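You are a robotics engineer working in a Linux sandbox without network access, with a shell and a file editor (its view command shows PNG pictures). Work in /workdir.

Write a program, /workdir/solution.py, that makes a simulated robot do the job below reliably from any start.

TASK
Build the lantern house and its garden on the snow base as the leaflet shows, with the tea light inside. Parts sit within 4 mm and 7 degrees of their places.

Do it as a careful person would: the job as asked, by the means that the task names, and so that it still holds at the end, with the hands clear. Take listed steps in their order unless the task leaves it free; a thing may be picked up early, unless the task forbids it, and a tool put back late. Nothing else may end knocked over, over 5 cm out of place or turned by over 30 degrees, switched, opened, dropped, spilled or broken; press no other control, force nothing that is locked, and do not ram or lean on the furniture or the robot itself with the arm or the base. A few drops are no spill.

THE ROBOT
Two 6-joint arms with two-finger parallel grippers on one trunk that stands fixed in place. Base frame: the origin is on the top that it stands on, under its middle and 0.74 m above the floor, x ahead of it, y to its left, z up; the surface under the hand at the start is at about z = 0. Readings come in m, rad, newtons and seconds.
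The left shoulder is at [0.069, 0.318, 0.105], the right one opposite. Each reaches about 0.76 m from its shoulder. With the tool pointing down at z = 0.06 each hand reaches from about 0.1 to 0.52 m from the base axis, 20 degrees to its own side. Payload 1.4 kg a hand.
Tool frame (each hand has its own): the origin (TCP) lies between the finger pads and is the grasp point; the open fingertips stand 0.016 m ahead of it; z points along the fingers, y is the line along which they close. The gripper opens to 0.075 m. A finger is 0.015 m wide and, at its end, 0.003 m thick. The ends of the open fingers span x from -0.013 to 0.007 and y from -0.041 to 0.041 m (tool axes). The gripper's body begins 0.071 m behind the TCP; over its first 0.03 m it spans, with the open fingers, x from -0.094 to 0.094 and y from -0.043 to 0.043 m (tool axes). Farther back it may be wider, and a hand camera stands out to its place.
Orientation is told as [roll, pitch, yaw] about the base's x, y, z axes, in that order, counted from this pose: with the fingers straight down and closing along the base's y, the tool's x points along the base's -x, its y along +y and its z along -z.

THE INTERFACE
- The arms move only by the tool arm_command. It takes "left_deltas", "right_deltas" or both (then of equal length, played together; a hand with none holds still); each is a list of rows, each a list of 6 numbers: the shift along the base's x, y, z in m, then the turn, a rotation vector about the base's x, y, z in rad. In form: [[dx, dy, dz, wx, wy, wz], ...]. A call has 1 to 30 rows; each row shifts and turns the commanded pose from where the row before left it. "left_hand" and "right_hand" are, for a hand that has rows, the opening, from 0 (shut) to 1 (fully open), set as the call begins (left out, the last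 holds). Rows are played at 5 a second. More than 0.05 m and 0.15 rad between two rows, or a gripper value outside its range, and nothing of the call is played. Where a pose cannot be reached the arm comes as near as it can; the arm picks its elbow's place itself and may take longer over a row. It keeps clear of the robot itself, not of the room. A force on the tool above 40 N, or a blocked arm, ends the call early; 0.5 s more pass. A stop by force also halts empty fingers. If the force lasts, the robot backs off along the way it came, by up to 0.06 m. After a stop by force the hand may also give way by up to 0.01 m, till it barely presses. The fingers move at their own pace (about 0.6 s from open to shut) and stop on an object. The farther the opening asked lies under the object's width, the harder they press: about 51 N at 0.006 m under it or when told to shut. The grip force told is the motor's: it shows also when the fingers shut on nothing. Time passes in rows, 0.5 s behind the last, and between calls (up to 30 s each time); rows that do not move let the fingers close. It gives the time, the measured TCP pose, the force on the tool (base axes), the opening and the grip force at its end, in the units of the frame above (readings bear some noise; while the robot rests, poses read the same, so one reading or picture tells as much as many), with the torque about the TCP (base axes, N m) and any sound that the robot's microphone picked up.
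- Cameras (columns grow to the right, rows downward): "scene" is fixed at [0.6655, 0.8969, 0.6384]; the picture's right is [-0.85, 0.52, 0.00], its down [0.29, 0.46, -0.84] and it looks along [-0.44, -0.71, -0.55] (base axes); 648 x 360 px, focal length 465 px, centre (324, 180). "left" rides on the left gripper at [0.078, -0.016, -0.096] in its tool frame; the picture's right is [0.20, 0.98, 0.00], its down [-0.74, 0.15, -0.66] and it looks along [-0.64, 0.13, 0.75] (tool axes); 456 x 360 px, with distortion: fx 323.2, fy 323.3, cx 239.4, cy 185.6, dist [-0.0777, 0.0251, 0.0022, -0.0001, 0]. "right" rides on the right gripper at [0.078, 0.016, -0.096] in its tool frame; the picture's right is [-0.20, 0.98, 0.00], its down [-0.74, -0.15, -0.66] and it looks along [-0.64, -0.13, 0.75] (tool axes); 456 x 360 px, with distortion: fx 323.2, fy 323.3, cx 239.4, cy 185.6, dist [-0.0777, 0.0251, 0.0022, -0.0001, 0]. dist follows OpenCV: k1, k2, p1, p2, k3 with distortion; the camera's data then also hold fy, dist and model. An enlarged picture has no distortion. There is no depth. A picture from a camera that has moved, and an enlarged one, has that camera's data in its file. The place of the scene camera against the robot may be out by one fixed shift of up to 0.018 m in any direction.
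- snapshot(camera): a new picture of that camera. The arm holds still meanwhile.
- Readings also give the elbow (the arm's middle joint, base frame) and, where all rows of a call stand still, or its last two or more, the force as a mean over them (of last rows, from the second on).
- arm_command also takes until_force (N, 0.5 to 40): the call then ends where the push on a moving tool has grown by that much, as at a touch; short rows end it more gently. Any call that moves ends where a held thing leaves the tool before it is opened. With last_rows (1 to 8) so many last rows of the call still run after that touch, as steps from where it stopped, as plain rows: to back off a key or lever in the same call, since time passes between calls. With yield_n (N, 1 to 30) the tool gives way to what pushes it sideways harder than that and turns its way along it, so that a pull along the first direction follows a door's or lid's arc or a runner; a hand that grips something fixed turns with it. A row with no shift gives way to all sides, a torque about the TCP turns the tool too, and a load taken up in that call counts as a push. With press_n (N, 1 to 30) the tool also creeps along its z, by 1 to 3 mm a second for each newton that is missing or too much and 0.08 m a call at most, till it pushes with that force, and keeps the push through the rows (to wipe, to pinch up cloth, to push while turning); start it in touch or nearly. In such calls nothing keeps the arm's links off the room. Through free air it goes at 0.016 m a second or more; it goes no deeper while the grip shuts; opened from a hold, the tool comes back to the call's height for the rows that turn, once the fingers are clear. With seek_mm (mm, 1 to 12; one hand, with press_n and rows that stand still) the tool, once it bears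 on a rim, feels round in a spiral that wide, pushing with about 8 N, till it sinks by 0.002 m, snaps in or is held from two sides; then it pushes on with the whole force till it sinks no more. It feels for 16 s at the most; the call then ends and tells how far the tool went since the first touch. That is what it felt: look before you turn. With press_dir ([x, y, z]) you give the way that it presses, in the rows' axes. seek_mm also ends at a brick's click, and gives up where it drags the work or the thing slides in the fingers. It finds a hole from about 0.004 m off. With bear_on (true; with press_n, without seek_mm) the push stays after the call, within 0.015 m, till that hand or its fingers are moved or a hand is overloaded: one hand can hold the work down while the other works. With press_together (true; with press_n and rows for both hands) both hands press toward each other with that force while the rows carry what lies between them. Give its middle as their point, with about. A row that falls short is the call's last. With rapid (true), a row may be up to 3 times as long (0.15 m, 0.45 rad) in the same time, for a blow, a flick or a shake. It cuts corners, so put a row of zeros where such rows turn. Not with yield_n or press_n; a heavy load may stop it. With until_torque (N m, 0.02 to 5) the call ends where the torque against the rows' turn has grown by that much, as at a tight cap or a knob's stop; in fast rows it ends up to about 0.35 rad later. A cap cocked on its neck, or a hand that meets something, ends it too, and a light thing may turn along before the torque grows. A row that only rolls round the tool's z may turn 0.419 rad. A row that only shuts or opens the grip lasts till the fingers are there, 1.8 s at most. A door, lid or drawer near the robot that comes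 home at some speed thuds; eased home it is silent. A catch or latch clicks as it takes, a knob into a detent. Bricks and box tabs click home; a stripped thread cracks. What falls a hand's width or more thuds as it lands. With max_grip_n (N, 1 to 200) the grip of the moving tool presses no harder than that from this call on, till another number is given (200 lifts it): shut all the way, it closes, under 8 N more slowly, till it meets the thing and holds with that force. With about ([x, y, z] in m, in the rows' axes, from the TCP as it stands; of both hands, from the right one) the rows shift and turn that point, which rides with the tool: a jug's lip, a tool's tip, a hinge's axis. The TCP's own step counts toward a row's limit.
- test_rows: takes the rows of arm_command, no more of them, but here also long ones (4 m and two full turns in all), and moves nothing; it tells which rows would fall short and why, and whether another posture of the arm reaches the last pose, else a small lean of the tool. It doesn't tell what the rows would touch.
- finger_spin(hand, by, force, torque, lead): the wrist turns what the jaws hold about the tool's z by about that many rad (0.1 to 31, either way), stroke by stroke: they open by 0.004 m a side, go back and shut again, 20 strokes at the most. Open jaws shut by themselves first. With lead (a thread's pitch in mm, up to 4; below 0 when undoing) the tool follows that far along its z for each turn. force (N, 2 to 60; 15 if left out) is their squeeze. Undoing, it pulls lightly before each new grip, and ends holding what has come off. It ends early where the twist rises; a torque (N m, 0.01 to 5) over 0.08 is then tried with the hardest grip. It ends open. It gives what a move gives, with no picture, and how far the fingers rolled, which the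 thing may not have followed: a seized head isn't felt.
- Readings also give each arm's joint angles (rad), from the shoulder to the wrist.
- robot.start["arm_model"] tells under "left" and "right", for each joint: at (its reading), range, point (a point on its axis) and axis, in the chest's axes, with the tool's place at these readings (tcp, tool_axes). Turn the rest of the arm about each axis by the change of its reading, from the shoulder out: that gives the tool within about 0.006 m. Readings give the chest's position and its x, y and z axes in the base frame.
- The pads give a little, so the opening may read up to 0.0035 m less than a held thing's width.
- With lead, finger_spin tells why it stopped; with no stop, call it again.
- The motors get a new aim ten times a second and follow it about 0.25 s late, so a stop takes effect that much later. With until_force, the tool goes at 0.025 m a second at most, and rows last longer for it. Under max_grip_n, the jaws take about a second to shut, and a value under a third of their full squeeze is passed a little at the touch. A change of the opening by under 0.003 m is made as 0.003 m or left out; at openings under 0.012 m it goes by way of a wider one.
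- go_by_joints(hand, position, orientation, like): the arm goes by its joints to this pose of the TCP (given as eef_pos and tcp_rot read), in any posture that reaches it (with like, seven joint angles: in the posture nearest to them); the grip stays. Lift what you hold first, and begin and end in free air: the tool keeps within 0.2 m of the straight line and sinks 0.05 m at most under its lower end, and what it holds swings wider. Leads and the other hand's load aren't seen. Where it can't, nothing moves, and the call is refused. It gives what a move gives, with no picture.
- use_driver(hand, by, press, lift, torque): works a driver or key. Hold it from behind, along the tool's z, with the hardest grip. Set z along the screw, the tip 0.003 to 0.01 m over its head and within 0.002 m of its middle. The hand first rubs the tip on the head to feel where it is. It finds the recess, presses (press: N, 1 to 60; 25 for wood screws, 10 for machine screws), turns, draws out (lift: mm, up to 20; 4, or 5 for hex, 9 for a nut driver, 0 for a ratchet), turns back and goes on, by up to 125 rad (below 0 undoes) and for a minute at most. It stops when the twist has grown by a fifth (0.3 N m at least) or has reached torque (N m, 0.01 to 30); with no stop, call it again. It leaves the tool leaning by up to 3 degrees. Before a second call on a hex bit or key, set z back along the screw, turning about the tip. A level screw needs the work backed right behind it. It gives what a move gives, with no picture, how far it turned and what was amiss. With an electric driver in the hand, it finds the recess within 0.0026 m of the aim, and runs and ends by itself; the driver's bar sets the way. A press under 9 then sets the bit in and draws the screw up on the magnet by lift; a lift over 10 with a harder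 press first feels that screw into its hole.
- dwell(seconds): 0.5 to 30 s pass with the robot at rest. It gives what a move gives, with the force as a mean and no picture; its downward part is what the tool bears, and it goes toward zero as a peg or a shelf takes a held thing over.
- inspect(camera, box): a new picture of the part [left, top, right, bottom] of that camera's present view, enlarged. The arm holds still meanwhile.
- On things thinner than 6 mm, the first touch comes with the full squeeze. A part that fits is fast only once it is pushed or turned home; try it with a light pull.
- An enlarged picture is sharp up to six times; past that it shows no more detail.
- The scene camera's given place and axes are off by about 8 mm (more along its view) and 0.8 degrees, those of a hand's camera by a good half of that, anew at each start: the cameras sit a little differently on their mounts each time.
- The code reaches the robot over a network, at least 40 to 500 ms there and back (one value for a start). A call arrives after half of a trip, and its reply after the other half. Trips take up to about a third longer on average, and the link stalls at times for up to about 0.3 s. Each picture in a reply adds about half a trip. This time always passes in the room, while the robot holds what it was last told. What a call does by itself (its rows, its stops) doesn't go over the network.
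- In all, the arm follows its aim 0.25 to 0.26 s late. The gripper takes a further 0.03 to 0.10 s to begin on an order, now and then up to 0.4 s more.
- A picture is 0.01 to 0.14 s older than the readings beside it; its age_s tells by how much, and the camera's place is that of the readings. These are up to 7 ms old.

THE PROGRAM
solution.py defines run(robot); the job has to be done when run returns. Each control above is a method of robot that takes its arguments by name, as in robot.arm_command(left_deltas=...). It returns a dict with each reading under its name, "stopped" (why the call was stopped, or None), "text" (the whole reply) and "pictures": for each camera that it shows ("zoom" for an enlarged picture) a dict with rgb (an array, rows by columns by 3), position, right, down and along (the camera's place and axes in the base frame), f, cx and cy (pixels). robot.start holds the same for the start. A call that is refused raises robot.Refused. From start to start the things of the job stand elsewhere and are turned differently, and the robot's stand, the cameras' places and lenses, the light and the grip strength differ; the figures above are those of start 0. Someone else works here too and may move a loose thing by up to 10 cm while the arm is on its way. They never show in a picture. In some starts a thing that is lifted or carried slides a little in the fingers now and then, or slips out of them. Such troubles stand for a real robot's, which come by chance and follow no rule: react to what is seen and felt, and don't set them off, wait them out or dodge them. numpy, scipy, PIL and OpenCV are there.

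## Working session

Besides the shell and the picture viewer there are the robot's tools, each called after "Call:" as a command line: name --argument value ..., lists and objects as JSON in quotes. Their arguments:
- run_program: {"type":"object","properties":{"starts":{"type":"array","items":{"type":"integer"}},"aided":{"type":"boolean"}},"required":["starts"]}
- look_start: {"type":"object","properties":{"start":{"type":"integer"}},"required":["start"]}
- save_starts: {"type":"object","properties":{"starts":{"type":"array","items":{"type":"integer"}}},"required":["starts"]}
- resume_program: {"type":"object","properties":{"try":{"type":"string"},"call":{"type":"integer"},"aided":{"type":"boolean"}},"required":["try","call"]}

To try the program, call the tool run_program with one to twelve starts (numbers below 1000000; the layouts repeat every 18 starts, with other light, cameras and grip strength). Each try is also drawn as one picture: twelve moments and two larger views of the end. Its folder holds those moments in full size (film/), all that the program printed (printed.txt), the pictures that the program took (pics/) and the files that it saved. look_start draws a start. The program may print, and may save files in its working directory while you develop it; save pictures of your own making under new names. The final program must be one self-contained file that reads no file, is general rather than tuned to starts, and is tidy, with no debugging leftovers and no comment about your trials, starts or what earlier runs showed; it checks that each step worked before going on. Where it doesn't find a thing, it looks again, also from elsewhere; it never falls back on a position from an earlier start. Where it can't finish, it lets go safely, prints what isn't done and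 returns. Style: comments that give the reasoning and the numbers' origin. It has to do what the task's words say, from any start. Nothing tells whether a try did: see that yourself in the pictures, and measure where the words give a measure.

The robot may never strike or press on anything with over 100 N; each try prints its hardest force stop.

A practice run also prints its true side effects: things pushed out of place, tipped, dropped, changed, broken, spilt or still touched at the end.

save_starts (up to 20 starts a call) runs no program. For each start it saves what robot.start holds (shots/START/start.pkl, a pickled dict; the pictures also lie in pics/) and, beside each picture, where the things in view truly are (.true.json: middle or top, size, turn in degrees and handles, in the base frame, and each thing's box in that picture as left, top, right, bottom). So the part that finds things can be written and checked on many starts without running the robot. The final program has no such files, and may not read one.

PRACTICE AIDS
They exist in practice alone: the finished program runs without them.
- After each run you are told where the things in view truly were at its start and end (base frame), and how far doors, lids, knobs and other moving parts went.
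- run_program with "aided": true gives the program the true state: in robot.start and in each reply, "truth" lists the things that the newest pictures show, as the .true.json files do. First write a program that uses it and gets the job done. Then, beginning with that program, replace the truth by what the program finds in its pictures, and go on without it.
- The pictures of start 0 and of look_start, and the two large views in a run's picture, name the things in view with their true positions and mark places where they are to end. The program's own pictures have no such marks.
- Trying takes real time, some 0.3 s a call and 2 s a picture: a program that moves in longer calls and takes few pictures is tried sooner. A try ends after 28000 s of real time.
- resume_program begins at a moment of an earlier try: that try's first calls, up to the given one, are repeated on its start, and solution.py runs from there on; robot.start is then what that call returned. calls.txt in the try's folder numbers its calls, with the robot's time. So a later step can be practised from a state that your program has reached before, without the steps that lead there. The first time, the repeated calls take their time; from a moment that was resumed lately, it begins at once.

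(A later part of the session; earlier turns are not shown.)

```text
   track l base  0.62 233 [ 0.2 -0.6 -0.4] [-0.1 -0.   0. ]
   track l roof WIDE 0.89 178 [-12.1  -1.2  -8.2] [-0.8  4.3 -1.8]
   track r roof  0.74 86 [0.5 0.3 0. ] [-0.7 -1.3 -0.5]
   fused [-11.4   2.9  -1.1  -0.    3.   -0.1] [-2.  -4.4 -6.9 -0.6  2.6 -2.6] 10.3
   = foot [ 5.   6.6 10.3] true-est [ 1. -4. -7.] tilt 4 1.2
   dab [0. 0. 0.] [5.5 6.4 9.3] [0.5 0.1 2.3]
   track r base  0.59 67 [-6.3  2.  -0.9] [-0.  0. -1.]
   track l base  0.76 247 [ 0.5 -0.3 -0. ] [-0.1  0.   0. ]
   track l roof  0.9 177 [-5.4 -4.  -7.4] [-1.4  2.4 -1.6]
   track r roof  0.71 69 [ 3.1 -0.5  0.3] [ 1.5  1.  -0.5]
   fused [-2.8  0.7 -0.6  0.1  0.8  0.1] [-0.3 -2.9 -3.7 -0.4  0.6 -0.6] 2.7
   = foot [6.9 3.5 6.6] true-est [-0. -3. -4.] tilt 3 1.2
  WATCH 347 white gable (array([ 0.365, -0.057,  0.07 ]), 3) -> [ 0.362 -0.057  0.07 ] 0 -88.0
   track r base  0.57 67 [-1.3 -0.6  0.1] [ 0.1  0.1 -0.2]
   track l base  0.73 240 [0.6 0.9 1.5] [ 0.  -0.   0.1]
   track l roof  0.92 183 [-3.7 -3.3 -4.6] [-0.3  1.9 -1.7]
   track r roof  0.74 70 [0.6 0.  0. ] [-0.2 -0.1  0.2]
   fused [-2.9  0.3  0.  -0.1  0.9 -0.6] [-0.7 -4.  -4.1 -0.5  1.1 -1.2] 3.2
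   = foot [-0.7  4.6  6.4] true-est [ 0. -3. -4.] tilt 3 0.5
   dab [0. 0. 0.] [2.9 3.  4.9] [-0.1 -0.3  2.8]
   track r base  0.66 73 [-0.3 -0.5 -0.2] [-0.   0.2 -0.9]
   track l base  0.76 250 [-0.  -0.5 -0.4] [-0. -0.  0.]
   track l roof  0.92 184 [-0.3 -3.6 -3.7] [-0.2  1.9 -2.1]
   track r roof WIDE 0.66 62 [-0.6  0.6  2.3] [-1.2  0.8 -0.9]
   fused [-1.3 -0.3  0.3 -0.4 -0.3 -2.1] [-0.5 -3.6 -3.5  0.5  1.3 -1.5] 3.0
   = foot [3.1 3.6 5.7] true-est [ 1. -4. -3.] tilt 2 1.2
in settle
    self.follow(rocking(T, point, (18, 15, 12, 9, 6, 3, 0, 0)))
    ~~~~~~~~~~~^^^^^^^^^^^^^^^^^^^^^^^^^^^^^^^^^^^^^^^^^^^^^^^^
  File "solution.py", line 1142, in follow
    self.send([*line(self.command, commands[0], stride, 5 * stride), *commands[1:]])
    ~~~~~~~~~^^^^^^^^^^^^^^^^^^^^^^^^^^^^^^^^^^^^^^^^^^^^^^^^^^^^^^^^^^^^^^^^^^^^^^^
  File "solution.py", line 1121, in send
    reply = self.robot.arm_command(**{self.hand + "_deltas": rows[first:first + 30]}, **options)
  File "solution.py", line 2401, in f
    if s.n-s.__dict__.get('since',s.n)>150: raise RuntimeError('too long')
                                            ^^^^^^^^^^^^^^^^^^^^^^^^^^^^^^
RuntimeError: too long

cpu 277 calls 354 pics 142

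start 60: the program ran to its end; ended at 1298 s after 471 calls; force stops 0; side effects: lh small is still touched; picture: runs/037_start60/film.png
truly, at the start (base frame, m): snow base middle [0.279, 0.117, 0.01], turned -91.0 degrees; battery tea light middle [0.138, 0.247, 0.019], turned -178.0 degrees; red door gable middle [0.342, 0.396, 0.066], turned -91.0 degrees; white back gable middle [0.397, 0.394, 0.066], turned -91.0 degrees; side wall middle [0.233, 0.398, 0.043], turned -91.0 degrees; side wall middle [0.288, 0.397, 0.043], turned -91.0 degrees; picket fence middle [0.178, 0.399, 0.029], turned -91.0 degrees; grey roof middle [0.451, 0.242, 0.04], turned -81.0 degrees; orange chimney middle [0.089, 0.026, 0.021], turned 20.0 degrees; tall fir tree middle [0.42, 0.123, 0.055], turned -143.0 degrees; small fir tree middle [0.52, -0.101, 0.038], turned 85.0 degrees; wooden snowman middle [0.587, -0.114, 0.038], turned -43.0 degrees; star post middle [0.405, -0.13, 0.063], turned -90.0 degrees; garden block middle [0.405, -0.095, 0.008], turned -90.0 degrees; wall block middle [0.293, 0.397, 0.008], turned -91.0 degrees
truly, at the end (base frame, m): snow base middle [0.279, 0.117, 0.01], turned -91.0 degrees; red door gable middle [0.252, 0.123, 0.07], turned 89.0 degrees; white back gable middle [0.336, 0.121, 0.07], turned 89.0 degrees; side wall middle [0.293, 0.079, 0.047], turned 179.0 degrees; picket fence middle [0.177, 0.399, 0.029], turned -91.0 degrees; grey roof middle [0.293, 0.122, 0.113], turned -91.0 degrees; orange chimney middle [0.293, 0.122, 0.162], turned 115.0 degrees; tall fir tree middle [0.326, 0.214, 0.065], turned -157.0 degrees; small fir tree middle [0.304, -0.001, 0.06], turned 144.0 degrees; wooden snowman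 middle [0.587, -0.114, 0.038], turned -43.0 degrees; star post middle [0.405, -0.13, 0.063], turned -90.0 degrees; black top hat middle [0.284, -0.221, 0.009], turned -53.0 degrees; garden block middle [0.405, -0.095, 0.008], turned -90.0 degrees; wall block middle [0.292, 0.397, 0.008], turned -91.0 degrees; lantern house leaflet middle [0.646, 0.14, 0.133], turned -90.0 degrees
[ 0.2 -0.2 -0.2] [-0.  -0.1  0.1]
   track l small tree  0.08 7 [-6.  -6.2 -1.2] [ 2.4 -2.7 -0. ]
   track r small tree  0.45 53 [-1.2  0.  -0.5] [ 0.  -0.4 -0. ]
   = foot [-12.1   8.6 -27.5] true-est [ 24. -26.  28.] tilt 4 0.6
   home False [-12.1   8.6 -17.5] [-0.1 -0.5  0.3]
   dab [ -1.8  -2.7 -16.2] [ -1.8  -3.1 -21.4] [ 0.2  0.6 -0.7]
     on [ -1.2  -3.6 -26.8] [ 0.4 -0.4 -0.5]
     on [ -1.1  -3.9 -27.8] [0.3 1.6 1.6]
   track r base  0.72 63 [ 0.3 -0.3  0.1] [ 0.1 -0.1 -0.1]
   track l base  0.75 41 [ 0.1 -0.1  0. ] [-0.1 -0.  -0. ]
   track l small tree  0.0 0 [-0.  -0.1  0.1] [ 0.2 -0.1 -0. ]
   track r small tree  0.42 49 [0.2 0.1 0. ] [-0.2  0.1 -0. ]
   = foot [ -1.4  -4.4 -28. ] true-est [ 25. -26.  28.] tilt 4 0.4
   home False [ -1.4  -4.4 -18. ] [0.3 1.6 1.6]
   track r base  0.76 54 [ 0.2 -0.1  0. ] [ 0.   0.  -0.1]
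   track l base  0.85 40 [-0. -0.  0.] [-0. -0. -0.]
   track l small tree WIDE 0.17 22 [ -0.9 -10.7   7.5] [ 8.5 -8.  -0.1]
   track r small tree WIDE 0.5 74 [ 6.4 -0.2  7.8] [-0.4 -5.7  0.6]
   = foot [ -5.8   0.1 -17.3] true-est [ 26. -27.  33.] tilt 4 5.5
   dab [ -0.7   0.8 -10.2] [  0.6   0.5 -16.3] [-0.3 -0.6 -0.3]
     on [  2.    0.2 -22.4] [0.1 0.6 0.6]
     on [  3.   -0.5 -25. ] [-0.4 -0.6 -0.3]
   track r base  0.79 72 [-0.9  0.2 -0.3] [0.  0.1 0.2]
   track l base  0.86 44 [ 0.1 -0.2 -0. ] [-0.  0. -0.]
   track l small tree  0.0 0 [ 0.  -0.3  0.3] [-0.   0.2 -0. ]
   track r small tree  0.53 62 [ 0.2 -0.1  0.3] [-0.1  0.1  0.1]
   = foot [  3.5   0.4 -25.1] true-est [ 23. -24.  38.] tilt 4 0.2
   home False [  3.5   0.4 -15.1] [-0.4 -0.6 -0.3]
   dab [ -3.1   1.8 -19.7] [ -1.3   1.5 -27.6] [ 0.5 -0.8 -0.1]
     on [ -1.3   1.4 -31. ] [-0.2  0.5  1. ]
     on [  0.8   1.  -34.6] [-1.3 -2.5 -0.3]
                ~~~~~~~~^^^^^^^^^^^^^^^^^^^^^^^^^^^^^^^^^^^^^^^^^^^^^^^^^^^^^^^^^^^^^^^^^^^^^^^^^^^^^^^^^^^^^^^^^^^^^^^^^
  File "solution.py", line 2430, in _keep
    ALL.append(_look(sc,*a))
               ~~~~~^^^^^^^
  File "solution.py", line 1460, in look
    shot = arm.look(*window)
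  File "solution.py", line 1180, in look
    shot = Shot(self, self.robot.inspect(camera=self.hand, box=box)["pictures"]["zoom"])
                      ~~~~~~~~~~~~~~~~~~^^^^^^^^^^^^^^^^^^^^^^^^^^^
  File "solution.py", line 2401, in f
    if s.n-s.__dict__.get('since',s.n)>150: raise RuntimeError('too long')
                                            ^^^^^^^^^^^^^^^^^^^^^^^^^^^^^^
RuntimeError: too long

cpu 260 calls 471 pics 167

start 61: the program did not end by itself; ended at 264 s after 64 calls; force stops 0; side effects: lh light is still touched; picture: runs/037_start61/film.png
truly, at the start (base frame, m): snow base middle [0.299, -0.158, 0.01], turned -92.0 degrees; battery tea light middle [0.159, -0.383, 0.019], turned -102.0 degrees; red door gable middle [0.284, 0.118, 0.066], turned -77.0 degrees; white back gable middle [0.338, 0.131, 0.066], turned -77.0 degrees; side wall middle [0.177, 0.093, 0.043], turned -77.0 degrees; side wall middle [0.23, 0.106, 0.043], turned -77.0 degrees; picket fence middle [0.123, 0.08, 0.029], turned -77.0 degrees; grey roof middle [0.471, -0.179, 0.04], turned -95.0 degrees; orange chimney middle [0.132, -0.134, 0.021], turned -136.0 degrees; tall fir tree middle [0.34, -0.521, 0.055], turned -43.0 degrees; small fir tree middle [0.46, -0.297, 0.038], turned 120.0 degrees; wooden snowman middle [0.15, -0.275, 0.038], turned -144.0 degrees; star post middle [0.405, -0.43, 0.063], turned -90.0 degrees; black top hat middle [0.217, -0.343, 0.009], turned 11.0 degrees; garden block middle [0.405, -0.395, 0.008], turned -90.0 degrees; lantern house leaflet middle [0.645, -0.178, 0.133], turned -90.0 degrees
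truly, at the end (base frame, m): snow base middle [0.299, -0.158, 0.01], turned -92.0 degrees; battery tea light middle [0.315, -0.153, 0.066], turned -58.0 degrees; red door gable middle [0.284, 0.118, 0.066], turned -77.0 degrees; white back gable middle [0.338, 0.131, 0.066], turned -77.0 degrees; side wall middle [0.23, 0.106, 0.043], turned -77.0 degrees; grey roof middle [0.471, -0.179, 0.04], turned -95.0 degrees; orange chimney middle [0.132, -0.134, 0.021], turned -136.0 degrees; tall fir tree middle [0.34, -0.521, 0.055], turned -43.0 degrees; wooden snowman middle [0.15, -0.275, 0.038], turned -144.0 degrees; star post middle [0.405, -0.43, 0.063], turned -90.0 degrees; black top hat middle [0.217, -0.343, 0.009], turned 11.0 degrees; garden block middle [0.405, -0.395, 0.008], turned -90.0 degrees; wall block middle [0.235, 0.107, 0.008], turned -77.0 degrees; lantern house leaflet middle [0.645, -0.178, 0.133], turned -90.0 degrees
find rack 0.14 0.19 [-0.003  0.001  0.005]
find garden block 0.29 0.26 [-0.001 -0.001  0.001]
find roof 0.32 0.39 [ 0.001 -0.001 -0.002]
find tall tree 0.24 0.34 [-0.005 -0.003  0.003]
find small tree 0.29 0.28 [-0.002 -0.001  0.001]
find tea light 0.26 0.41 [-0.003  0.001 -0.001]
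find snowman 0.13 0.21 [-0.     0.    -0.001]
find chimney 0.18 0.32 [-0.003 -0.001 -0.001]
find hat 0.26 0.45 [0.001 0.002 0.002]
# mark tea light 53 96
  plan right 2.7 0 5 
   track r tea light  0.83 86 [-0.9 -5.  -0.1] [-0.1  0.2  0.2]
  plan right 2.7 0 5 
   track r tea light  0.94 90 [-1.5  0.4 -0.4] [-0.1  0.2  0. ]
  grip [-0.3 -0.1 -0.5 -0.1 -0.2  0. ] gap 36.7 38.0

start 63: the program ran to its end; ended at 1225 s after 451 calls; force stops 0; side effects: none; picture: runs/037_start63/film.png
truly, at the start (base frame, m): snow base middle [0.29, -0.037, 0.01], turned -86.0 degrees; battery tea light middle [0.284, -0.376, 0.019], turned -140.0 degrees; red door gable middle [0.376, 0.267, 0.066], turned -68.0 degrees; white back gable middle [0.433, 0.29, 0.066], turned -68.0 degrees; side wall middle [0.281, 0.228, 0.043], turned -68.0 degrees; side wall middle [0.331, 0.249, 0.043], turned -68.0 degrees; grey roof middle [0.468, 0.036, 0.04], turned -86.0 degrees; orange chimney middle [0.151, -0.056, 0.021], turned 29.0 degrees; tall fir tree middle [0.367, -0.378, 0.055], turned -175.0 degrees; small fir tree middle [0.442, -0.383, 0.038], turned -50.0 degrees; wooden snowman middle [0.144, -0.18, 0.038], turned 111.0 degrees; star post middle [0.408, -0.277, 0.063], turned -93.0 degrees; black top hat middle [0.213, -0.345, 0.009], turned -56.0 degrees; garden block middle [0.405, -0.245, 0.008], turned -90.0 degrees; wall block middle [0.336, 0.251, 0.008], turned -68.0 degrees; lantern house leaflet middle [0.646, -0.022, 0.133], turned -89.0 degrees
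truly, at the end (base frame, m): snow base middle [0.29, -0.037, 0.01], turned -86.0 degrees; red door gable middle [0.262, -0.034, 0.07], turned -86.0 degrees; white back gable middle [0.346, -0.028, 0.07], turned -86.0 degrees; side wall middle [0.302, 0.011, 0.047], turned 4.0 degrees; picket fence middle [0.219, 0.037, 0.033], turned -86.0 degrees; grey roof middle [0.306, -0.031, 0.113], turned -86.0 degrees; orange chimney middle [0.306, -0.031, 0.162], turned -12.0 degrees; tall fir tree middle [0.329, 0.063, 0.065], turned 102.0 degrees; small fir tree middle [0.345, -0.129, 0.048], turned 1.0 degrees; wooden snowman middle [0.255, -0.131, 0.048], turned -86.0 degrees; star post middle [0.266, 0.06, 0.067], turned -86.0 degrees; black top hat middle [0.255, -0.132, 0.086], turned 33.0 degrees
076 tilt 2 yaw 119 base [0.29, -0.037] -86.0
# mark end 444 264
   track r base  0.81 145 [ 0.3 -1.2  1.7] [ 0.1  0.1 -0. ]
   track l base  0.87 192 [-1.6  3.4  1.5] [ 0.3  0.1 -0.6]
   track r left wall  0.0 0 [ 0. -0. -0.] [ 0.  0. -0.]
   track l left wall  0.87 55 [ 0.4 -0.   0. ] [-0.   0.1 -0.3]
   check left wall [ 0.5 -0.1  0.   0.   0.1 -0.3]
   track r right wall  0.83 49 [ 0.4 -0.2 -0.1] [0.  0.1 0.2]
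   check right wall [ 0.4 -0.2 -0.1  0.   0.1  0.2]
   track l right wall  0.0 0 [0. 0. 0.] [0. 0. 0.]
   track r red gable  0.85 121 [0.5 0.2 0. ] [-0.1 -0.2 -0.4]
   check red gable [-0.3  0.4  0.1  0.2 -0.2 -0.4]
   track l red gable  0.83 127 [ 0.  -0.3  0.1] [0.1 0.  0.3]
   check red gable [ 0.4 -0.   0.1 -0.   0.1  0.3]
   track r white gable  0.64 14 [-0.  0.  0.] [-0. -0. -0.]
   track l white gable  0.38 6 [-0.1 -0.1  0. ] [ 0. -0.  0.]
   track r roof  0.89 163 [0.8 0.3 0.5] [-0.1 -0.3 -0. ]
   check roof [ 0.6  0.3  0.5 -0.1 -0.3 -0. ]
   track l roof  0.82 149 [ 0.4 -0.6  0.8] [-0.  -0.2  0.3]
   check roof [ 0.2 -0.6  0.8 -0.  -0.2  0.3]
   track r chimney  0.68 30 [ 0.5 -0.   0.6] [-0.  0.  0.]
   check chimney [ 0.5 -0.1  0.6 -0.   0.   0. ]
   track l chimney  0.8 78 [ 0.3 -0.6  0.8] [0.1 0.  0. ]
   check chimney [ 0.2 -0.6  0.8  0.1 -0.   0. ]
   track r tall tree  0.0 0 [0. 0. 0.] [0. 0. 0.]
   track l tall tree  0.91 86 [ 0.3 -0.2  0.1] [ 0.1  0.1 -0. ]
   check tall tree [ 0.3  0.3  0.1 -0.   0.1 -0. ]
   track r small tree  0.78 84 [ 0.4 -0.1 -0. ] [-0. -0. -0.]
   check small tree [ 0.1  0.4 -0.   0.  -0.  -0. ]
   track l small tree  0.0 0 [0. 0. 0.] [0. 0. 0.]
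   track r star  0.83 104 [ 0.2 -0.2 -0.5] [ 0.1 -0.2 -0.1]
   check star [ 0.3  0.  -0.5  0.2  0.1 -0.1]
   track l star  0.82 93 [ 0.  -0.2  0. ] [-0.  0.  0.]
   check star [ 0.2  0.   0.  -0.  -0.   0. ]
   track r snowman  0.71 90 [-0.   0.1  0.1] [-0.3  0.2 -0. ]
   check snowman [-0.3  0.1  0.1 -0.2 -0.3 -0. ]
   track l snowman  0.78 111 [-0.3 -0.6  0.4] [0.2 0.2 0. ]
   check snowman [ 0.7 -0.2  0.4 -0.1  0.2  0. ]
   track r fence  0.8 117 [ 0.8 -0.1 -0.1] [ 0.1  0.9 -0.2]
   check fence [ 0.3  1.1 -0.1 -0.8  0.2 -0.2]
   track l fence  0.88 137 [0.9 0.1 0.1] [-0.3  0.6  0.1]
   check fence [-0.1  1.2  0.1 -0.6 -0.2  0.1]
   track r hat  0.8 65 [-0.5 -0.1 -0.1] [ 0.2  0.1 -0. ]
   check hat [ 0.1 -0.5 -0.1 -0.1  0.2 -0. ]
   track l hat  0.89 76 [-0.7 -0.9  0.1] [ 0.2 -0.  -0. ]
   check hat [ 0.8 -0.8  0.1  0.   0.2 -0. ]
BUILT
cpu 269 calls 451 pics 162

start 65: the program ran to its end; ended at 1603 s after 643 calls; force stops 0; side effects: none; picture: runs/037_start65/film.png
truly, at the start (base frame, m): snow base middle [0.3, 0.341, 0.01], turned -38.0 degrees; battery tea light middle [0.093, 0.176, 0.019], turned -163.0 degrees; red door gable middle [0.578, 0.353, 0.066], turned -143.0 degrees; white back gable middle [0.611, 0.309, 0.066], turned -143.0 degrees; side wall middle [0.512, 0.441, 0.043], turned -143.0 degrees; side wall middle [0.545, 0.397, 0.043], turned -143.0 degrees; picket fence middle [0.479, 0.485, 0.029], turned -143.0 degrees; grey roof middle [0.362, 0.097, 0.04], turned -48.0 degrees; orange chimney middle [0.0, 0.18, 0.021], turned -46.0 degrees; tall fir tree middle [0.137, -0.114, 0.055], turned -33.0 degrees; small fir tree middle [0.215, 0.206, 0.038], turned -73.0 degrees; wooden snowman middle [0.183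, -0.154, 0.016], turned -168.0 degrees; star post middle [0.192, -0.013, 0.063], turned -137.0 degrees; black top hat middle [0.095, -0.009, 0.009], turned -9.0 degrees; garden block middle [0.218, 0.011, 0.008], turned -137.0 degrees; lantern house leaflet middle [0.556, -0.004, 0.133], turned -135.0 degrees
truly, at the end (base frame, m): snow base middle [0.3, 0.341, 0.01], turned -38.0 degrees; red door gable middle [0.28, 0.323, 0.07], turned 142.0 degrees; white back gable middle [0.332, 0.389, 0.07], turned 142.0 degrees; side wall middle [0.272, 0.382, 0.047], turned -128.0 degrees; side wall middle [0.339, 0.329, 0.047], turned -128.0 degrees; picket fence middle [0.198, 0.338, 0.033], turned 142.0 degrees; grey roof middle [0.306, 0.356, 0.113], turned -38.0 degrees; orange chimney middle [0.306, 0.356, 0.162], turned 140.0 degrees; tall fir tree middle [0.252, 0.437, 0.065], turned -74.0 degrees; small fir tree middle [0.406, 0.321, 0.048], turned -128.0 degrees; wooden snowman middle [0.348, 0.253, 0.048], turned -39.0 degrees; star post middle [0.212, 0.388, 0.067], turned -39.0 degrees; black top hat middle [0.347, 0.253, 0.086], turned 90.0 degrees
.2 -3.4 -0. ] [0.2 0.  0.3]
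   check right wall [-2.7 -2.4 -0.   0.2 -0.2  0.3]
   track r base  0.93 129 [-1.8  2.  -0.6] [-0.  -0.1  0.3]
   track r base  0.82 146 [-2.7  3.2  0.7] [ 0.2 -0.1  0.3]
   track r right wall  0.93 75 [ 0.  -0.   0.2] [ 0.1 -0.2 -0.1]
   check right wall [-0.1 -0.   0.2 -0.1 -0.2 -0.1]
   track r right wall  0.52 38 [ 0.  -0.4 -0.2] [ 0.  -0.1 -0.3]
   check right wall [-0.3 -0.2 -0.2 -0.1 -0.1 -0.3]
   track r red gable  0.76 119 [ 0.2 -0.   0. ] [-0.  -0.  -0.2]
   check red gable [ 0.1  0.2  0.  -0.  -0.  -0.2]
   track l red gable  0.82 128 [-0.1  0.   0. ] [0.  0.  0.4]
   check red gable [-0.  -0.   0.  -0.   0.1  0.4]
   track r white gable  0.08 1 [-0.2  0.   0. ] [-0. -0. -0.]
   track l white gable  0.05 1 [ 0. -0. -0.] [ 0.  0. -0.]
   track r roof  0.87 208 [-1.1  0.2  0.3] [-0.   0.3  0.2]
   check roof [-0.4  0.8  0.3  0.2  0.2  0.2]
   track l roof  0.92 207 [ 0.4 -0.1  0. ] [-0.2  0.1 -0.2]
   check roof [ 0.3 -0.3  0.  -0.1  0.2 -0.2]
   track r chimney  0.74 58 [-0.5  0.2  0.3] [ 0.2 -0.   0. ]
   check chimney [-0.2  0.5  0.3  0.1 -0.2  0. ]
   track l chimney  0.68 26 [0.1 0.1 0.4] [-0. -0. -0.]
   check chimney [ 0.1  0.   0.4 -0.   0.  -0. ]
   track r tall tree  0.07 1 [-0. -0.  0.] [ 0. -0. -0.]
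   track l tall tree  0.88 134 [ 0.6  0.2 -0.5] [-0.  -0.1 -0. ]
   check tall tree [ 0.2  0.5 -0.5  0.1 -0.1 -0. ]
   track r small tree  0.91 134 [ 0.1  0.4 -0.3] [-0.1 -0.1 -0. ]
   check small tree [-0.3  0.4 -0.3  0.  -0.1 -0. ]
   track l small tree  0.65 28 [-0.4 -0.3 -0.6] [ 0.1 -0.1 -0. ]
   check small tree [-0.2 -0.6 -0.6  0.1 -0.   0. ]
   track r star  0.89 54 [0.  0.1 0. ] [-0.   0.1  0. ]
   check star [-0.   0.2 -0.  -0.1  0.   0. ]
   track l star  0.88 133 [ 0.2  0.1 -0.2] [-0.2 -0.  -0.1]
   check star [-0.   0.3 -0.2 -0.1 -0.1 -0.1]
   track r snowman  0.75 103 [0.1 0.2 0. ] [-0.3 -0.1  0. ]
   check snowman [-0.3  0.3  0.  -0.2 -0.2  0. ]
   track l snowman  0.78 115 [ 0.2 -0.1  0.2] [ 0.1  0.3 -0. ]
   check snowman [ 0.4  0.1  0.2 -0.1  0.3 -0. ]
   track r fence  0.85 122 [ 0.7 -0.  -0.4] [-0.1  0.2 -0.4]
   check fence [ 0.6  0.5 -0.4 -0.2  0.  -0.4]
   track l fence  0.82 55 [0.2 1.1 0.1] [-0.2  0.1  0.1]
   check fence [-0.6  1.1  0.  -0.3 -0.   0.1]
   track r hat  0.74 63 [-0.8  0.2 -0.1] [ 0.  -0.1  0. ]
   check hat [-0.7 -0.4 -0.1  0.  -0.   0. ]
   track l hat  0.92 78 [-0.  -0.  -0.4] [-0.  -0.2  0. ]
   check hat [-0.  -0.  -0.4  0.1 -0.2  0. ]
BUILT
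cpu 325 calls 643 pics 211

start 67: the program ran to its end; ended at 1403 s after 492 calls; force stops 0; side effects: none; picture: runs/037_start67/film.png
truly, at the start (base frame, m): snow base middle [0.298, 0.22, 0.01], turned -131.0 degrees; battery tea light middle [0.347, 0.064, 0.019], turned -99.0 degrees; red door gable middle [0.463, 0.387, 0.066], turned -135.0 degrees; white back gable middle [0.502, 0.348, 0.066], turned -135.0 degrees; side wall middle [0.385, 0.465, 0.043], turned -135.0 degrees; side wall middle [0.424, 0.426, 0.043], turned -135.0 degrees; picket fence middle [0.346, 0.504, 0.029], turned -135.0 degrees; grey roof middle [0.444, 0.13, 0.04], turned -133.0 degrees; orange chimney middle [0.146, 0.319, 0.021], turned -29.0 degrees; tall fir tree middle [0.125, -0.107, 0.055], turned -113.0 degrees; small fir tree middle [-0.042, 0.08, 0.038], turned -97.0 degrees; wooden snowman middle [0.231, -0.189, 0.038], turned -172.0 degrees; star post middle [0.187, -0.021, 0.063], turned -132.0 degrees; black top hat middle [0.324, -0.174, 0.009], turned -30.0 degrees; garden block middle [0.21, 0.005, 0.008], turned -132.0 degrees; wall block middle [0.428, 0.423, 0.008], turned -135.0 degrees
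truly, at the end (base frame, m): snow base middle [0.298, 0.22, 0.01], turned -131.0 degrees; red door gable middle [0.281, 0.241, 0.07], turned -131.0 degrees; white back gable middle [0.345, 0.186, 0.07], turned -131.0 degrees; side wall middle [0.34, 0.245, 0.047], turned 139.0 degrees; picket fence middle [0.3, 0.322, 0.033], turned -131.0 degrees; grey roof middle [0.313, 0.213, 0.113], turned -131.0 degrees; orange chimney middle [0.313, 0.214, 0.162], turned 125.0 degrees; tall fir tree middle [0.397, 0.263, 0.065], turned -26.0 degrees; wooden snowman middle [0.207, 0.177, 0.048], turned -131.0 degrees; star post middle [0.349, 0.305, 0.067], turned 49.0 degrees; black top hat middle [0.207, 0.177, 0.086], turned 14.0 degrees
 0.78 54 [-0.7 -0.  -0.3] [ 0.1 -0.1  0. ]
   check right wall [-0.5 -0.5 -0.3  0.1 -0.   0. ]
   track l right wall  0.0 0 [0. 0. 0.] [0. 0. 0.]
   track r red gable  0.59 75 [-0.2 -0.3 -0.2] [-0.  -0.  -0.3]
   check red gable [ 0.4  0.1 -0.2  0.   0.  -0.3]
   track l red gable  0.92 130 [ 0.1  0.1 -0.1] [0.  0.1 0.3]
   check red gable [-0.2  0.1 -0.1 -0.1 -0.1  0.3]
   track r white gable  0.45 9 [-0.  0.  0.] [-0.  0. -0.]
   track l white gable  0.0 0 [0. 0. 0.] [0. 0. 0.]
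   track r roof  0.85 170 [ 1.4  0.6 -0.4] [0.3 0.4 0.2]
   check roof [ 1.   1.4 -0.4 -0.   0.5  0.2]
   track l roof  0.91 153 [ 0.7 -0.8 -0.7] [ 0.3  0.4 -0. ]
   check roof [ 1.4 -0.  -0.7 -0.1  0.5 -0. ]
   track r chimney  0.76 32 [ 0.5 -0.5  0.5] [0.1 0.1 0. ]
   check chimney [ 0.8 -0.1  0.5  0.   0.2  0. ]
   track l chimney  0.67 20 [0.6 0.3 0.1] [-0.1  0.1 -0. ]
   track r tall tree  0.26 14 [-0.5 -0.3 -0.5] [ 0.1 -0.2  0. ]
   track l tall tree  0.61 89 [-0.2 -0.3 -0.3] [-0.1 -0.   0. ]
   check tall tree [ 0.3 -0.1 -0.3  0.1 -0.1  0. ]
   track l base  0.88 112 [-0.8 -2.3 -0.5] [ 0.1  0.1 -0.1]
   track l base  0.85 34 [-2.6 -4.  -3.6] [ 0.   0.3 -0.2]
   track l tall tree  0.9 145 [ 0.3 -0.4 -0.5] [ 0.2 -0.3  0. ]
   check tall tree [ 0.4  0.4 -0.5  0.1  0.4  0. ]
   track l tall tree  0.9 167 [ 0.3 -1.2 -0.4] [-0.   0.1  0. ]
   check tall tree [ 0.6  1.1 -0.4 -0.1 -0.1  0. ]
   track r small tree  0.74 37 [0.2 0.2 0. ] [0.  0.1 0. ]
   check small tree [-0.3  0.1  0.  -0.  -0.   0. ]
   track l small tree  0.85 63 [-0.2 -0.1 -0.1] [0.  0.1 0. ]
   check small tree [ 0.2 -0.  -0.1 -0.1 -0.   0. ]
   track r star  0.78 102 [-0.  -0.1 -0.2] [ 0.  -0.1 -0. ]
   check star [ 0.1  0.  -0.2  0.   0.1 -0. ]
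   track l star  0.88 122 [ 0.1 -0.2 -0.1] [-0.2  0.1  0. ]
   check star [-0.1  0.1 -0.1  0.1 -0.2  0. ]
   track r snowman  0.54 68 [ 0.3  0.4 -0.1] [ 0.2 -0.   0. ]
   check snowman [-0.4  0.  -0.1 -0.1  0.2  0. ]
   track l snowman  0.66 87 [-0.  -0.2 -0. ] [ 0.1 -0.  -0. ]
   check snowman [ 0.2  0.2 -0.  -0.   0.1 -0. ]
   track r fence  0.76 115 [ 0.3 -0.9 -0.2] [ 0.4  0.3 -0.3]
   check fence [ 0.5  1.  -0.2 -0.5  0.1 -0.3]
   track l fence  0.89 175 [ 0.7 -0.8  0. ] [0.1 0.2 0. ]
   check fence [ 0.1  1.2 -0.  -0.2 -0.   0. ]
   track r hat  0.76 65 [-0.   0.5 -0.2] [ 0.  -0.1  0. ]
   check hat [-0.3 -0.4 -0.2  0.1  0.1 -0. ]
   track l hat  0.88 75 [-0.3  0.1 -0.3] [-0.  -0.1  0. ]
   check hat [ 0.1 -0.2 -0.3  0.1  0.   0. ]
BUILT
cpu 272 calls 492 pics 164

start 59: the program did not end by itself; ended at 399 s after 127 calls; force stops 0; side effects: lh side1 is still touched; picture: runs/037_start59/film.png
truly, at the start (base frame, m): snow base middle [0.332, 0.175, 0.01], turned -136.0 degrees; battery tea light middle [0.284, 0.317, 0.019], turned -143.0 degrees; red door gable middle [0.489, 0.354, 0.066], turned -155.0 degrees; white back gable middle [0.512, 0.304, 0.066], turned -155.0 degrees; side wall middle [0.442, 0.454, 0.043], turned -155.0 degrees; side wall middle [0.465, 0.404, 0.043], turned -155.0 degrees; picket fence middle [0.419, 0.504, 0.029], turned -155.0 degrees; grey roof middle [0.408, 0.014, 0.04], turned -135.0 degrees; orange chimney middle [0.217, 0.054, 0.021], turned 119.0 degrees; tall fir tree middle [0.26, -0.003, 0.055], turned 46.0 degrees; small fir tree middle [0.035, 0.127, 0.013], turned 173.0 degrees; wooden snowman middle [0.338, -0.199, 0.038], turned 34.0 degrees; star post middle [0.173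, -0.108, 0.063], turned -127.0 degrees; black top hat middle [0.195, 0.222, 0.009], turned -151.0 degrees; garden block middle [0.194, -0.08, 0.008], turned -127.0 degrees; lantern house leaflet middle [0.58, -0.053, 0.133], turned -135.0 degrees
truly, at the end (base frame, m): snow base middle [0.332, 0.175, 0.01], turned -136.0 degrees; battery tea light middle [0.345, 0.168, 0.032], turned -175.0 degrees; red door gable middle [0.489, 0.354, 0.066], turned -155.0 degrees; white back gable middle [0.512, 0.304, 0.066], turned -155.0 degrees; side wall middle [0.377, 0.197, 0.047], turned 134.0 degrees; side wall middle [0.316, 0.141, 0.078], turned 135.0 degrees; picket fence middle [0.419, 0.504, 0.029], turned -155.0 degrees; grey roof middle [0.408, 0.014, 0.04], turned -135.0 degrees; orange chimney middle [0.217, 0.054, 0.021], turned 119.0 degrees; tall fir tree middle [0.26, -0.003, 0.055], turned 46.0 degrees; small fir tree middle [0.035, 0.127, 0.013], turned 173.0 degrees; wooden snowman middle [0.338, -0.199, 0.038], turned 34.0 degrees; star post middle [0.173, -0.108, 0.063], turned -127.0 degrees; black top hat middle [0.195, 0.222, 0.009], turned -151.0 degrees; garden block middle [0.194, -0.08, 0.008], turned -127.0 degrees; wall block middle [0.468, 0.399, 0.008], turned -155.0 degrees
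l 83 106
  plan left 1.0 0 -10 
   track l rack  0.74 813 [-1.2  0.5 -2.4] [0.3 0.1 0.1]
   track l left wall  0.65 128 [ 0.6  0.4 -0.2] [-0.   0.1  0. ]
  plan left 1.0 0 -10 
   track l rack  0.71 594 [-0.6 -1.1 -0.2] [-0.3  0.1 -0. ]
  grip [ 0.6 -0.   1.2  0.1  0.2  0.1] gap 4.3 5.0
  watch 200 0.8 0.98 0.36 [-0.52 -0.77 -0.36] 0.11
   track l base  0.97 237 [ 2.2 -1.1 -1.8] [-0.1  0.2 -0.2]
   track r base  0.95 323 [-1.6 -0.9  0.7] [ 0.3 -0.1  0.4]
   track r left wall  0.89 214 [-1.5  0.8 -0.2] [-0.4 -0.  -0.5]
   track l left wall  0.77 113 [ 1.1 -0.1  1. ] [0.1 0.  0.1]
   fused [-0.6  0.4  0.9 -0.2 -0.  -0.1] [-0.1 -0.1  0.1 -0.2 -0.1 -0.2] 0.7
   = foot [-4.4  0.7 20.9] true-est [-0.  0.  0.] tilt 1 0.3
# mark over left wall 100 113
   track l base  0.94 234 [-0.4  0.8  0.5] [ 0.  0. -0.]
   track r base  0.96 312 [0.6 0.  0.5] [ 0.1 -0.  -0.1]
   track r left wall  0.87 208 [-0.4  0.2  0.2] [-0.5  0.1 -0.3]
   track l left wall  0.64 94 [-0.5  0.1  0.6] [-0.2 -0.4  0. ]
   fused [-1.   0.5  0.8 -0.1  0.4 -0.2] [-0.3  0.1 -0.1 -0.3  0.  -0.1] 1.1
   = foot [1.3 0.3 4.4] true-est [-0.  1. -0.] tilt 0 0.2
   dab [0. 0. 0.] [ 0.2 -0.5 -4.6] [ 0.6 -0.1  0.5]
     on [ 0.2 -0.6 -8.6] [-0.5 -0.4 -0.5]
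     on [ 0.7 -0.9 -8.9] [ 1.1 -0.3  2.8]
   track l base  0.91 223 [-0.4  0.2  0. ] [ 0.  0. -0.]
   track r base  0.96 294 [ 0.5 -0.   0.4] [ 0. -0. -0.]
   track r left wall  0.84 149 [-0.8  0.1  0.3] [-0.4  0.4 -0.3]
   track l left wall  0.76 57 [-0.5  0.   0.9] [-0.  -0.1  0.2]
   fused [-1.2  0.6  1.  -0.1  0.4 -0.1] [-0.2 -0.1  0.1 -0.2  0.  -0.1] 1.0
   = foot [ 0.5 -0.4 -8.7] true-est [-0.  0. -0.] tilt 1 0.5
   home True [ 0.5 -0.4  0.8] [ 1.1 -0.3  2.8]
   track l base  0.81 337 [0.7 0.7 0.8] [0.  0.1 0.1]
   track r base  0.82 421 [0.4 0.3 0.1] [ 0.1 -0.  -0.1]
   track r left wall  0.87 184 [-0.5 -1.   0.8] [-1.3  0.7 -0.6]
   track l left wall  0.63 109 [ 0.4 -0.5 -0.5] [-0.2  0.1 -0. ]
   fused [-0.6  0.3  0.9 -0.5  0.5 -0.4] [-0.3 -0.7  0.5 -0.6  0.1 -0.2] 1.0
   = foot [ 0.  -0.3 -9.1] true-est [0. 0. 0.] tilt 0 0.9
   sits True True [ 0.  -0.1  0.4  0.6  0.1 -0.4]
  TRUE [-0.  0.  1.] foot 0.011 tilt 0 yaw -180 base [0.332, 0.175] -136.0
# mark right wall 116 117
  plan left 1.0 0 -10 
   track l rack  0.79 601 [1.4 0.6 1. ] [0.1 0.  0. ]
   track l right wall  0.74 145 [ 0.6  0.  -0.1] [-0.2 -0.  -0.2]
  plan left 1.0 0 -10 
   track l rack  0.79 670 [-0.7 -0.7 -0.9] [-0.1 -0.  -0. ]
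  grip [ 0.8 -0.1 -0.  -0.3  0.   0. ] gap 4.3 5.0

start 70: the program ran to its end; ended at 966 s after 354 calls; force stops 0; side effects: lh roof is still touched; picture: runs/037_start70/film.png
truly, at the start (base frame, m): snow base middle [0.3, 0.04, 0.01], turned -90.0 degrees; battery tea light middle [0.114, -0.012, 0.019], turned -19.0 degrees; red door gable middle [0.416, 0.335, 0.066], turned -68.0 degrees; white back gable middle [0.467, 0.356, 0.066], turned -68.0 degrees; side wall middle [0.314, 0.295, 0.043], turned -68.0 degrees; side wall middle [0.365, 0.315, 0.043], turned -68.0 degrees; picket fence middle [0.263, 0.274, 0.029], turned -68.0 degrees; grey roof middle [0.467, 0.016, 0.04], turned -86.0 degrees; orange chimney middle [0.495, -0.096, 0.021], turned -125.0 degrees; tall fir tree middle [0.47, -0.311, 0.055], turned -45.0 degrees; small fir tree middle [0.215, -0.17, 0.038], turned -49.0 degrees; wooden snowman middle [0.139, 0.122, 0.038], turned -59.0 degrees; star post middle [0.405, -0.23, 0.063], turned -90.0 degrees; black top hat middle [0.384, -0.336, 0.009], turned -19.0 degrees; garden block middle [0.405, -0.195, 0.008], turned -90.0 degrees; wall block middle [0.37, 0.317, 0.008], turned -68.0 degrees
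truly, at the end (base frame, m): snow base middle [0.3, 0.04, 0.01], turned -90.0 degrees; red door gable middle [0.273, 0.045, 0.07], turned -90.0 degrees; white back gable middle [0.357, 0.045, 0.07], turned -90.0 degrees; side wall middle [0.315, 0.087, 0.047], turned 0.0 degrees; side wall middle [0.315, 0.002, 0.047], turned 0.0 degrees; picket fence middle [0.263, 0.274, 0.029], turned -68.0 degrees; grey roof middle [0.315, 0.044, 0.142], turned 90.0 degrees; orange chimney middle [0.495, -0.096, 0.021], turned -125.0 degrees; tall fir tree middle [0.47, -0.311, 0.055], turned -45.0 degrees; small fir tree middle [0.215, -0.17, 0.038], turned -49.0 degrees; wooden snowman middle [0.139, 0.122, 0.038], turned -59.0 degrees; star post middle [0.405, -0.23, 0.063], turned -90.0 degrees; wall block middle [0.37, 0.317, 0.008], turned -68.0 degrees; lantern house leaflet middle [0.645, 0.046, 0.133], turned -90.0 degrees; garden block middle [0.405, -0.195, 0.008], turned -90.0 degrees
1. -4.] tilt 2 0.8
   dab [0. 0. 0.] [ 2.8 -0.4  5.2] [ 0.5 -0.7  2.3]
   track l base  0.5 58 [-0.9  0.5 -1.3] [-0.1 -0.  -0. ]
   track r base  0.69 163 [ 0.4 -0.   0.3] [ 0.1 -0.   0.1]
   track r roof  0.79 190 [-0.4  1.3 -5.1] [ 0.7  1.2 -2.1]
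   track l roof  0.83 150 [-0.6 -0.1 -0.3] [-1.7 -1.7 -0.5]
   fused [-1.7 -1.9 -2.1 -0.8  2.9 -3. ] [-0.8  2.3 -4.2  1.  -0.  -0.8] 6.3
   = foot [ 3.9 -2.   6.1] true-est [ 0.  1. -5.] tilt 1 2.3
   track l base WIDE 0.55 62 [12.1 -8.1  2.2] [ 0.1 -0.  -7.4]
   track r base  0.5 155 [0.3 0.  0.2] [ 0. -0. -0.]
   track l roof  0.7 170 [ 2.7  0.4 -2. ] [-0.3 -2.3  0.8]
   = foot [-10.9   8.4   3.4] true-est [14. -7. -2.] tilt 1 3.0
the roof has slid in the fingers; trying again
   track l roof  0.81 215 [ 1.7 -0.7 -1.5] [-0.  -0.2  0.4]
   = foot [-5.5 -0.2 28. ] true-est [-15.   1.  -2.] tilt 6 0.5
# mark over roof 320 242
   track l roof  0.8 212 [ 1.3 -0.3 -1.7] [-0.1  0.1 -0. ]
   = foot [ 0.5 -0.2  7.1] true-est [-12.   0.  -2.] tilt 5 0.7
   dab [0. 0. 0.] [2.9 0.9 5.3] [-0.3  1.7  0.9]
   track l roof  0.85 235 [-3.2 -0.5 -0.3] [-0.5  0.  -4.1]
   = foot [ 1.  -3.1 -0.3] true-est [-5.  3.  1.] tilt 0 0.5
   sits True True [ 0.7 -3.1 -0.3  0.  -0.5 -4.1]
  plan right 4.0 0 35 
   track r roof  0.97 227 [-6.8 -2.   0. ] [-0.4 -0.2 -4.4]
  plan right 4.1 0 -30 
   track r roof  0.95 204 [-0.4  2.  -0.4] [0.1 0.2 0.1]
  grip [ 0.2  0.6  0.7 -0.3 -0.1  0.1] gap 17.7 18.0
  watch 45 0.33 0.72 0.35 [-0.55  0.46 -0.7 ] 0.58
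   track r base  0.12 7 [-0.4 -1.4  0. ] [0. 0. 0.]
   track l base WIDE 0.27 59 [-22.4 -23.5   2.3] [-0.3  0.1  3.1]
the base is not where it was; trying again
   track l base WIDE 0.87 742 [-25.4  -3.   -0.2] [-0.   0.1  2.5]
  watch 51 0.13 0.92 0.28 [-0.82  0.4  -0.4 ] 0.24

                            ~~~~~~~~^^^^^^^^^^^^^^^^^^^^^^^^^^^^^^^^^^^^^^^^^^^^^^^^^^^^^^^^^^^^^^^^^^^^^^^^^^^^^^^^^^^^^^^^^^^^^^^^^
  File "solution.py", line 2430, in _keep
    ALL.append(_look(sc,*a))
               ~~~~~^^^^^^^
  File "solution.py", line 1460, in look
    shot = arm.look(*window)
  File "solution.py", line 1182, in look
    shot = Shot(self, self.robot.snapshot(camera=self.hand)["pictures"][self.hand])
                      ~~~~~~~~~~~~~~~~~~~^^^^^^^^^^^^^^^^^^
  File "solution.py", line 2401, in f
    if s.n-s.__dict__.get('since',s.n)>150: raise RuntimeError('too long')
                                            ^^^^^^^^^^^^^^^^^^^^^^^^^^^^^^
RuntimeError: too long

cpu 262 calls 354 pics 126
```

```bash
cd /workdir; ls runs/037_start61 runs/037_start56; tail -3 runs/037_start61/calls.txt | cut -c1-200; tail -3 runs/037_start59/calls.txt | cut -c1-200;  ls -la --time-style=full-iso runs/037_*/printed.txt | cut -c30-120; free -m; dmesg 2>/dev/null | tail -5; cat /sys/fs/cgroup/memory.events 2>/dev/null; cat /sys/fs/cgroup/memory.max /sys/fs/cgroup/memory.peak 2>/dev/null
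```

```text
runs/037_start56:
calls.txt
film
film.png
pics
printed.txt
solution.py

runs/037_start61:
calls.txt
film
film.png
pics
printed.txt
solution.py
62 257.0 s arm_command
63 258.9 s arm_command
64 263.8 s arm_command
125 392.1 s arm_command
126 393.8 s arm_command
127 399.0 s arm_command
7 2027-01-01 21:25:12.576635487 +0000 runs/037_start54/printed.txt
2 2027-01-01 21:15:49.867019885 +0000 runs/037_start56/printed.txt
5 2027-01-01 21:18:27.952616143 +0000 runs/037_start58/printed.txt
4 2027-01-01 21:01:21.256567060 +0000 runs/037_start59/printed.txt
8 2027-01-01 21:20:34.268622182 +0000 runs/037_start60/printed.txt
1 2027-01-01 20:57:53.196557114 +0000 runs/037_start61/printed.txt
7 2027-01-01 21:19:54.888620299 +0000 runs/037_start63/printed.txt
5 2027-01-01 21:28:31.918543679 +0000 runs/037_start65/printed.txt
7 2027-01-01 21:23:04.070511248 +0000 runs/037_start67/printed.txt
6 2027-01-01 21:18:29.792616231 +0000 runs/037_start70/printed.txt
               total        used        free      shared  buff/cache   available
Mem:            3984         366        3350          13         497        3617
Swap:              0           0           0
```

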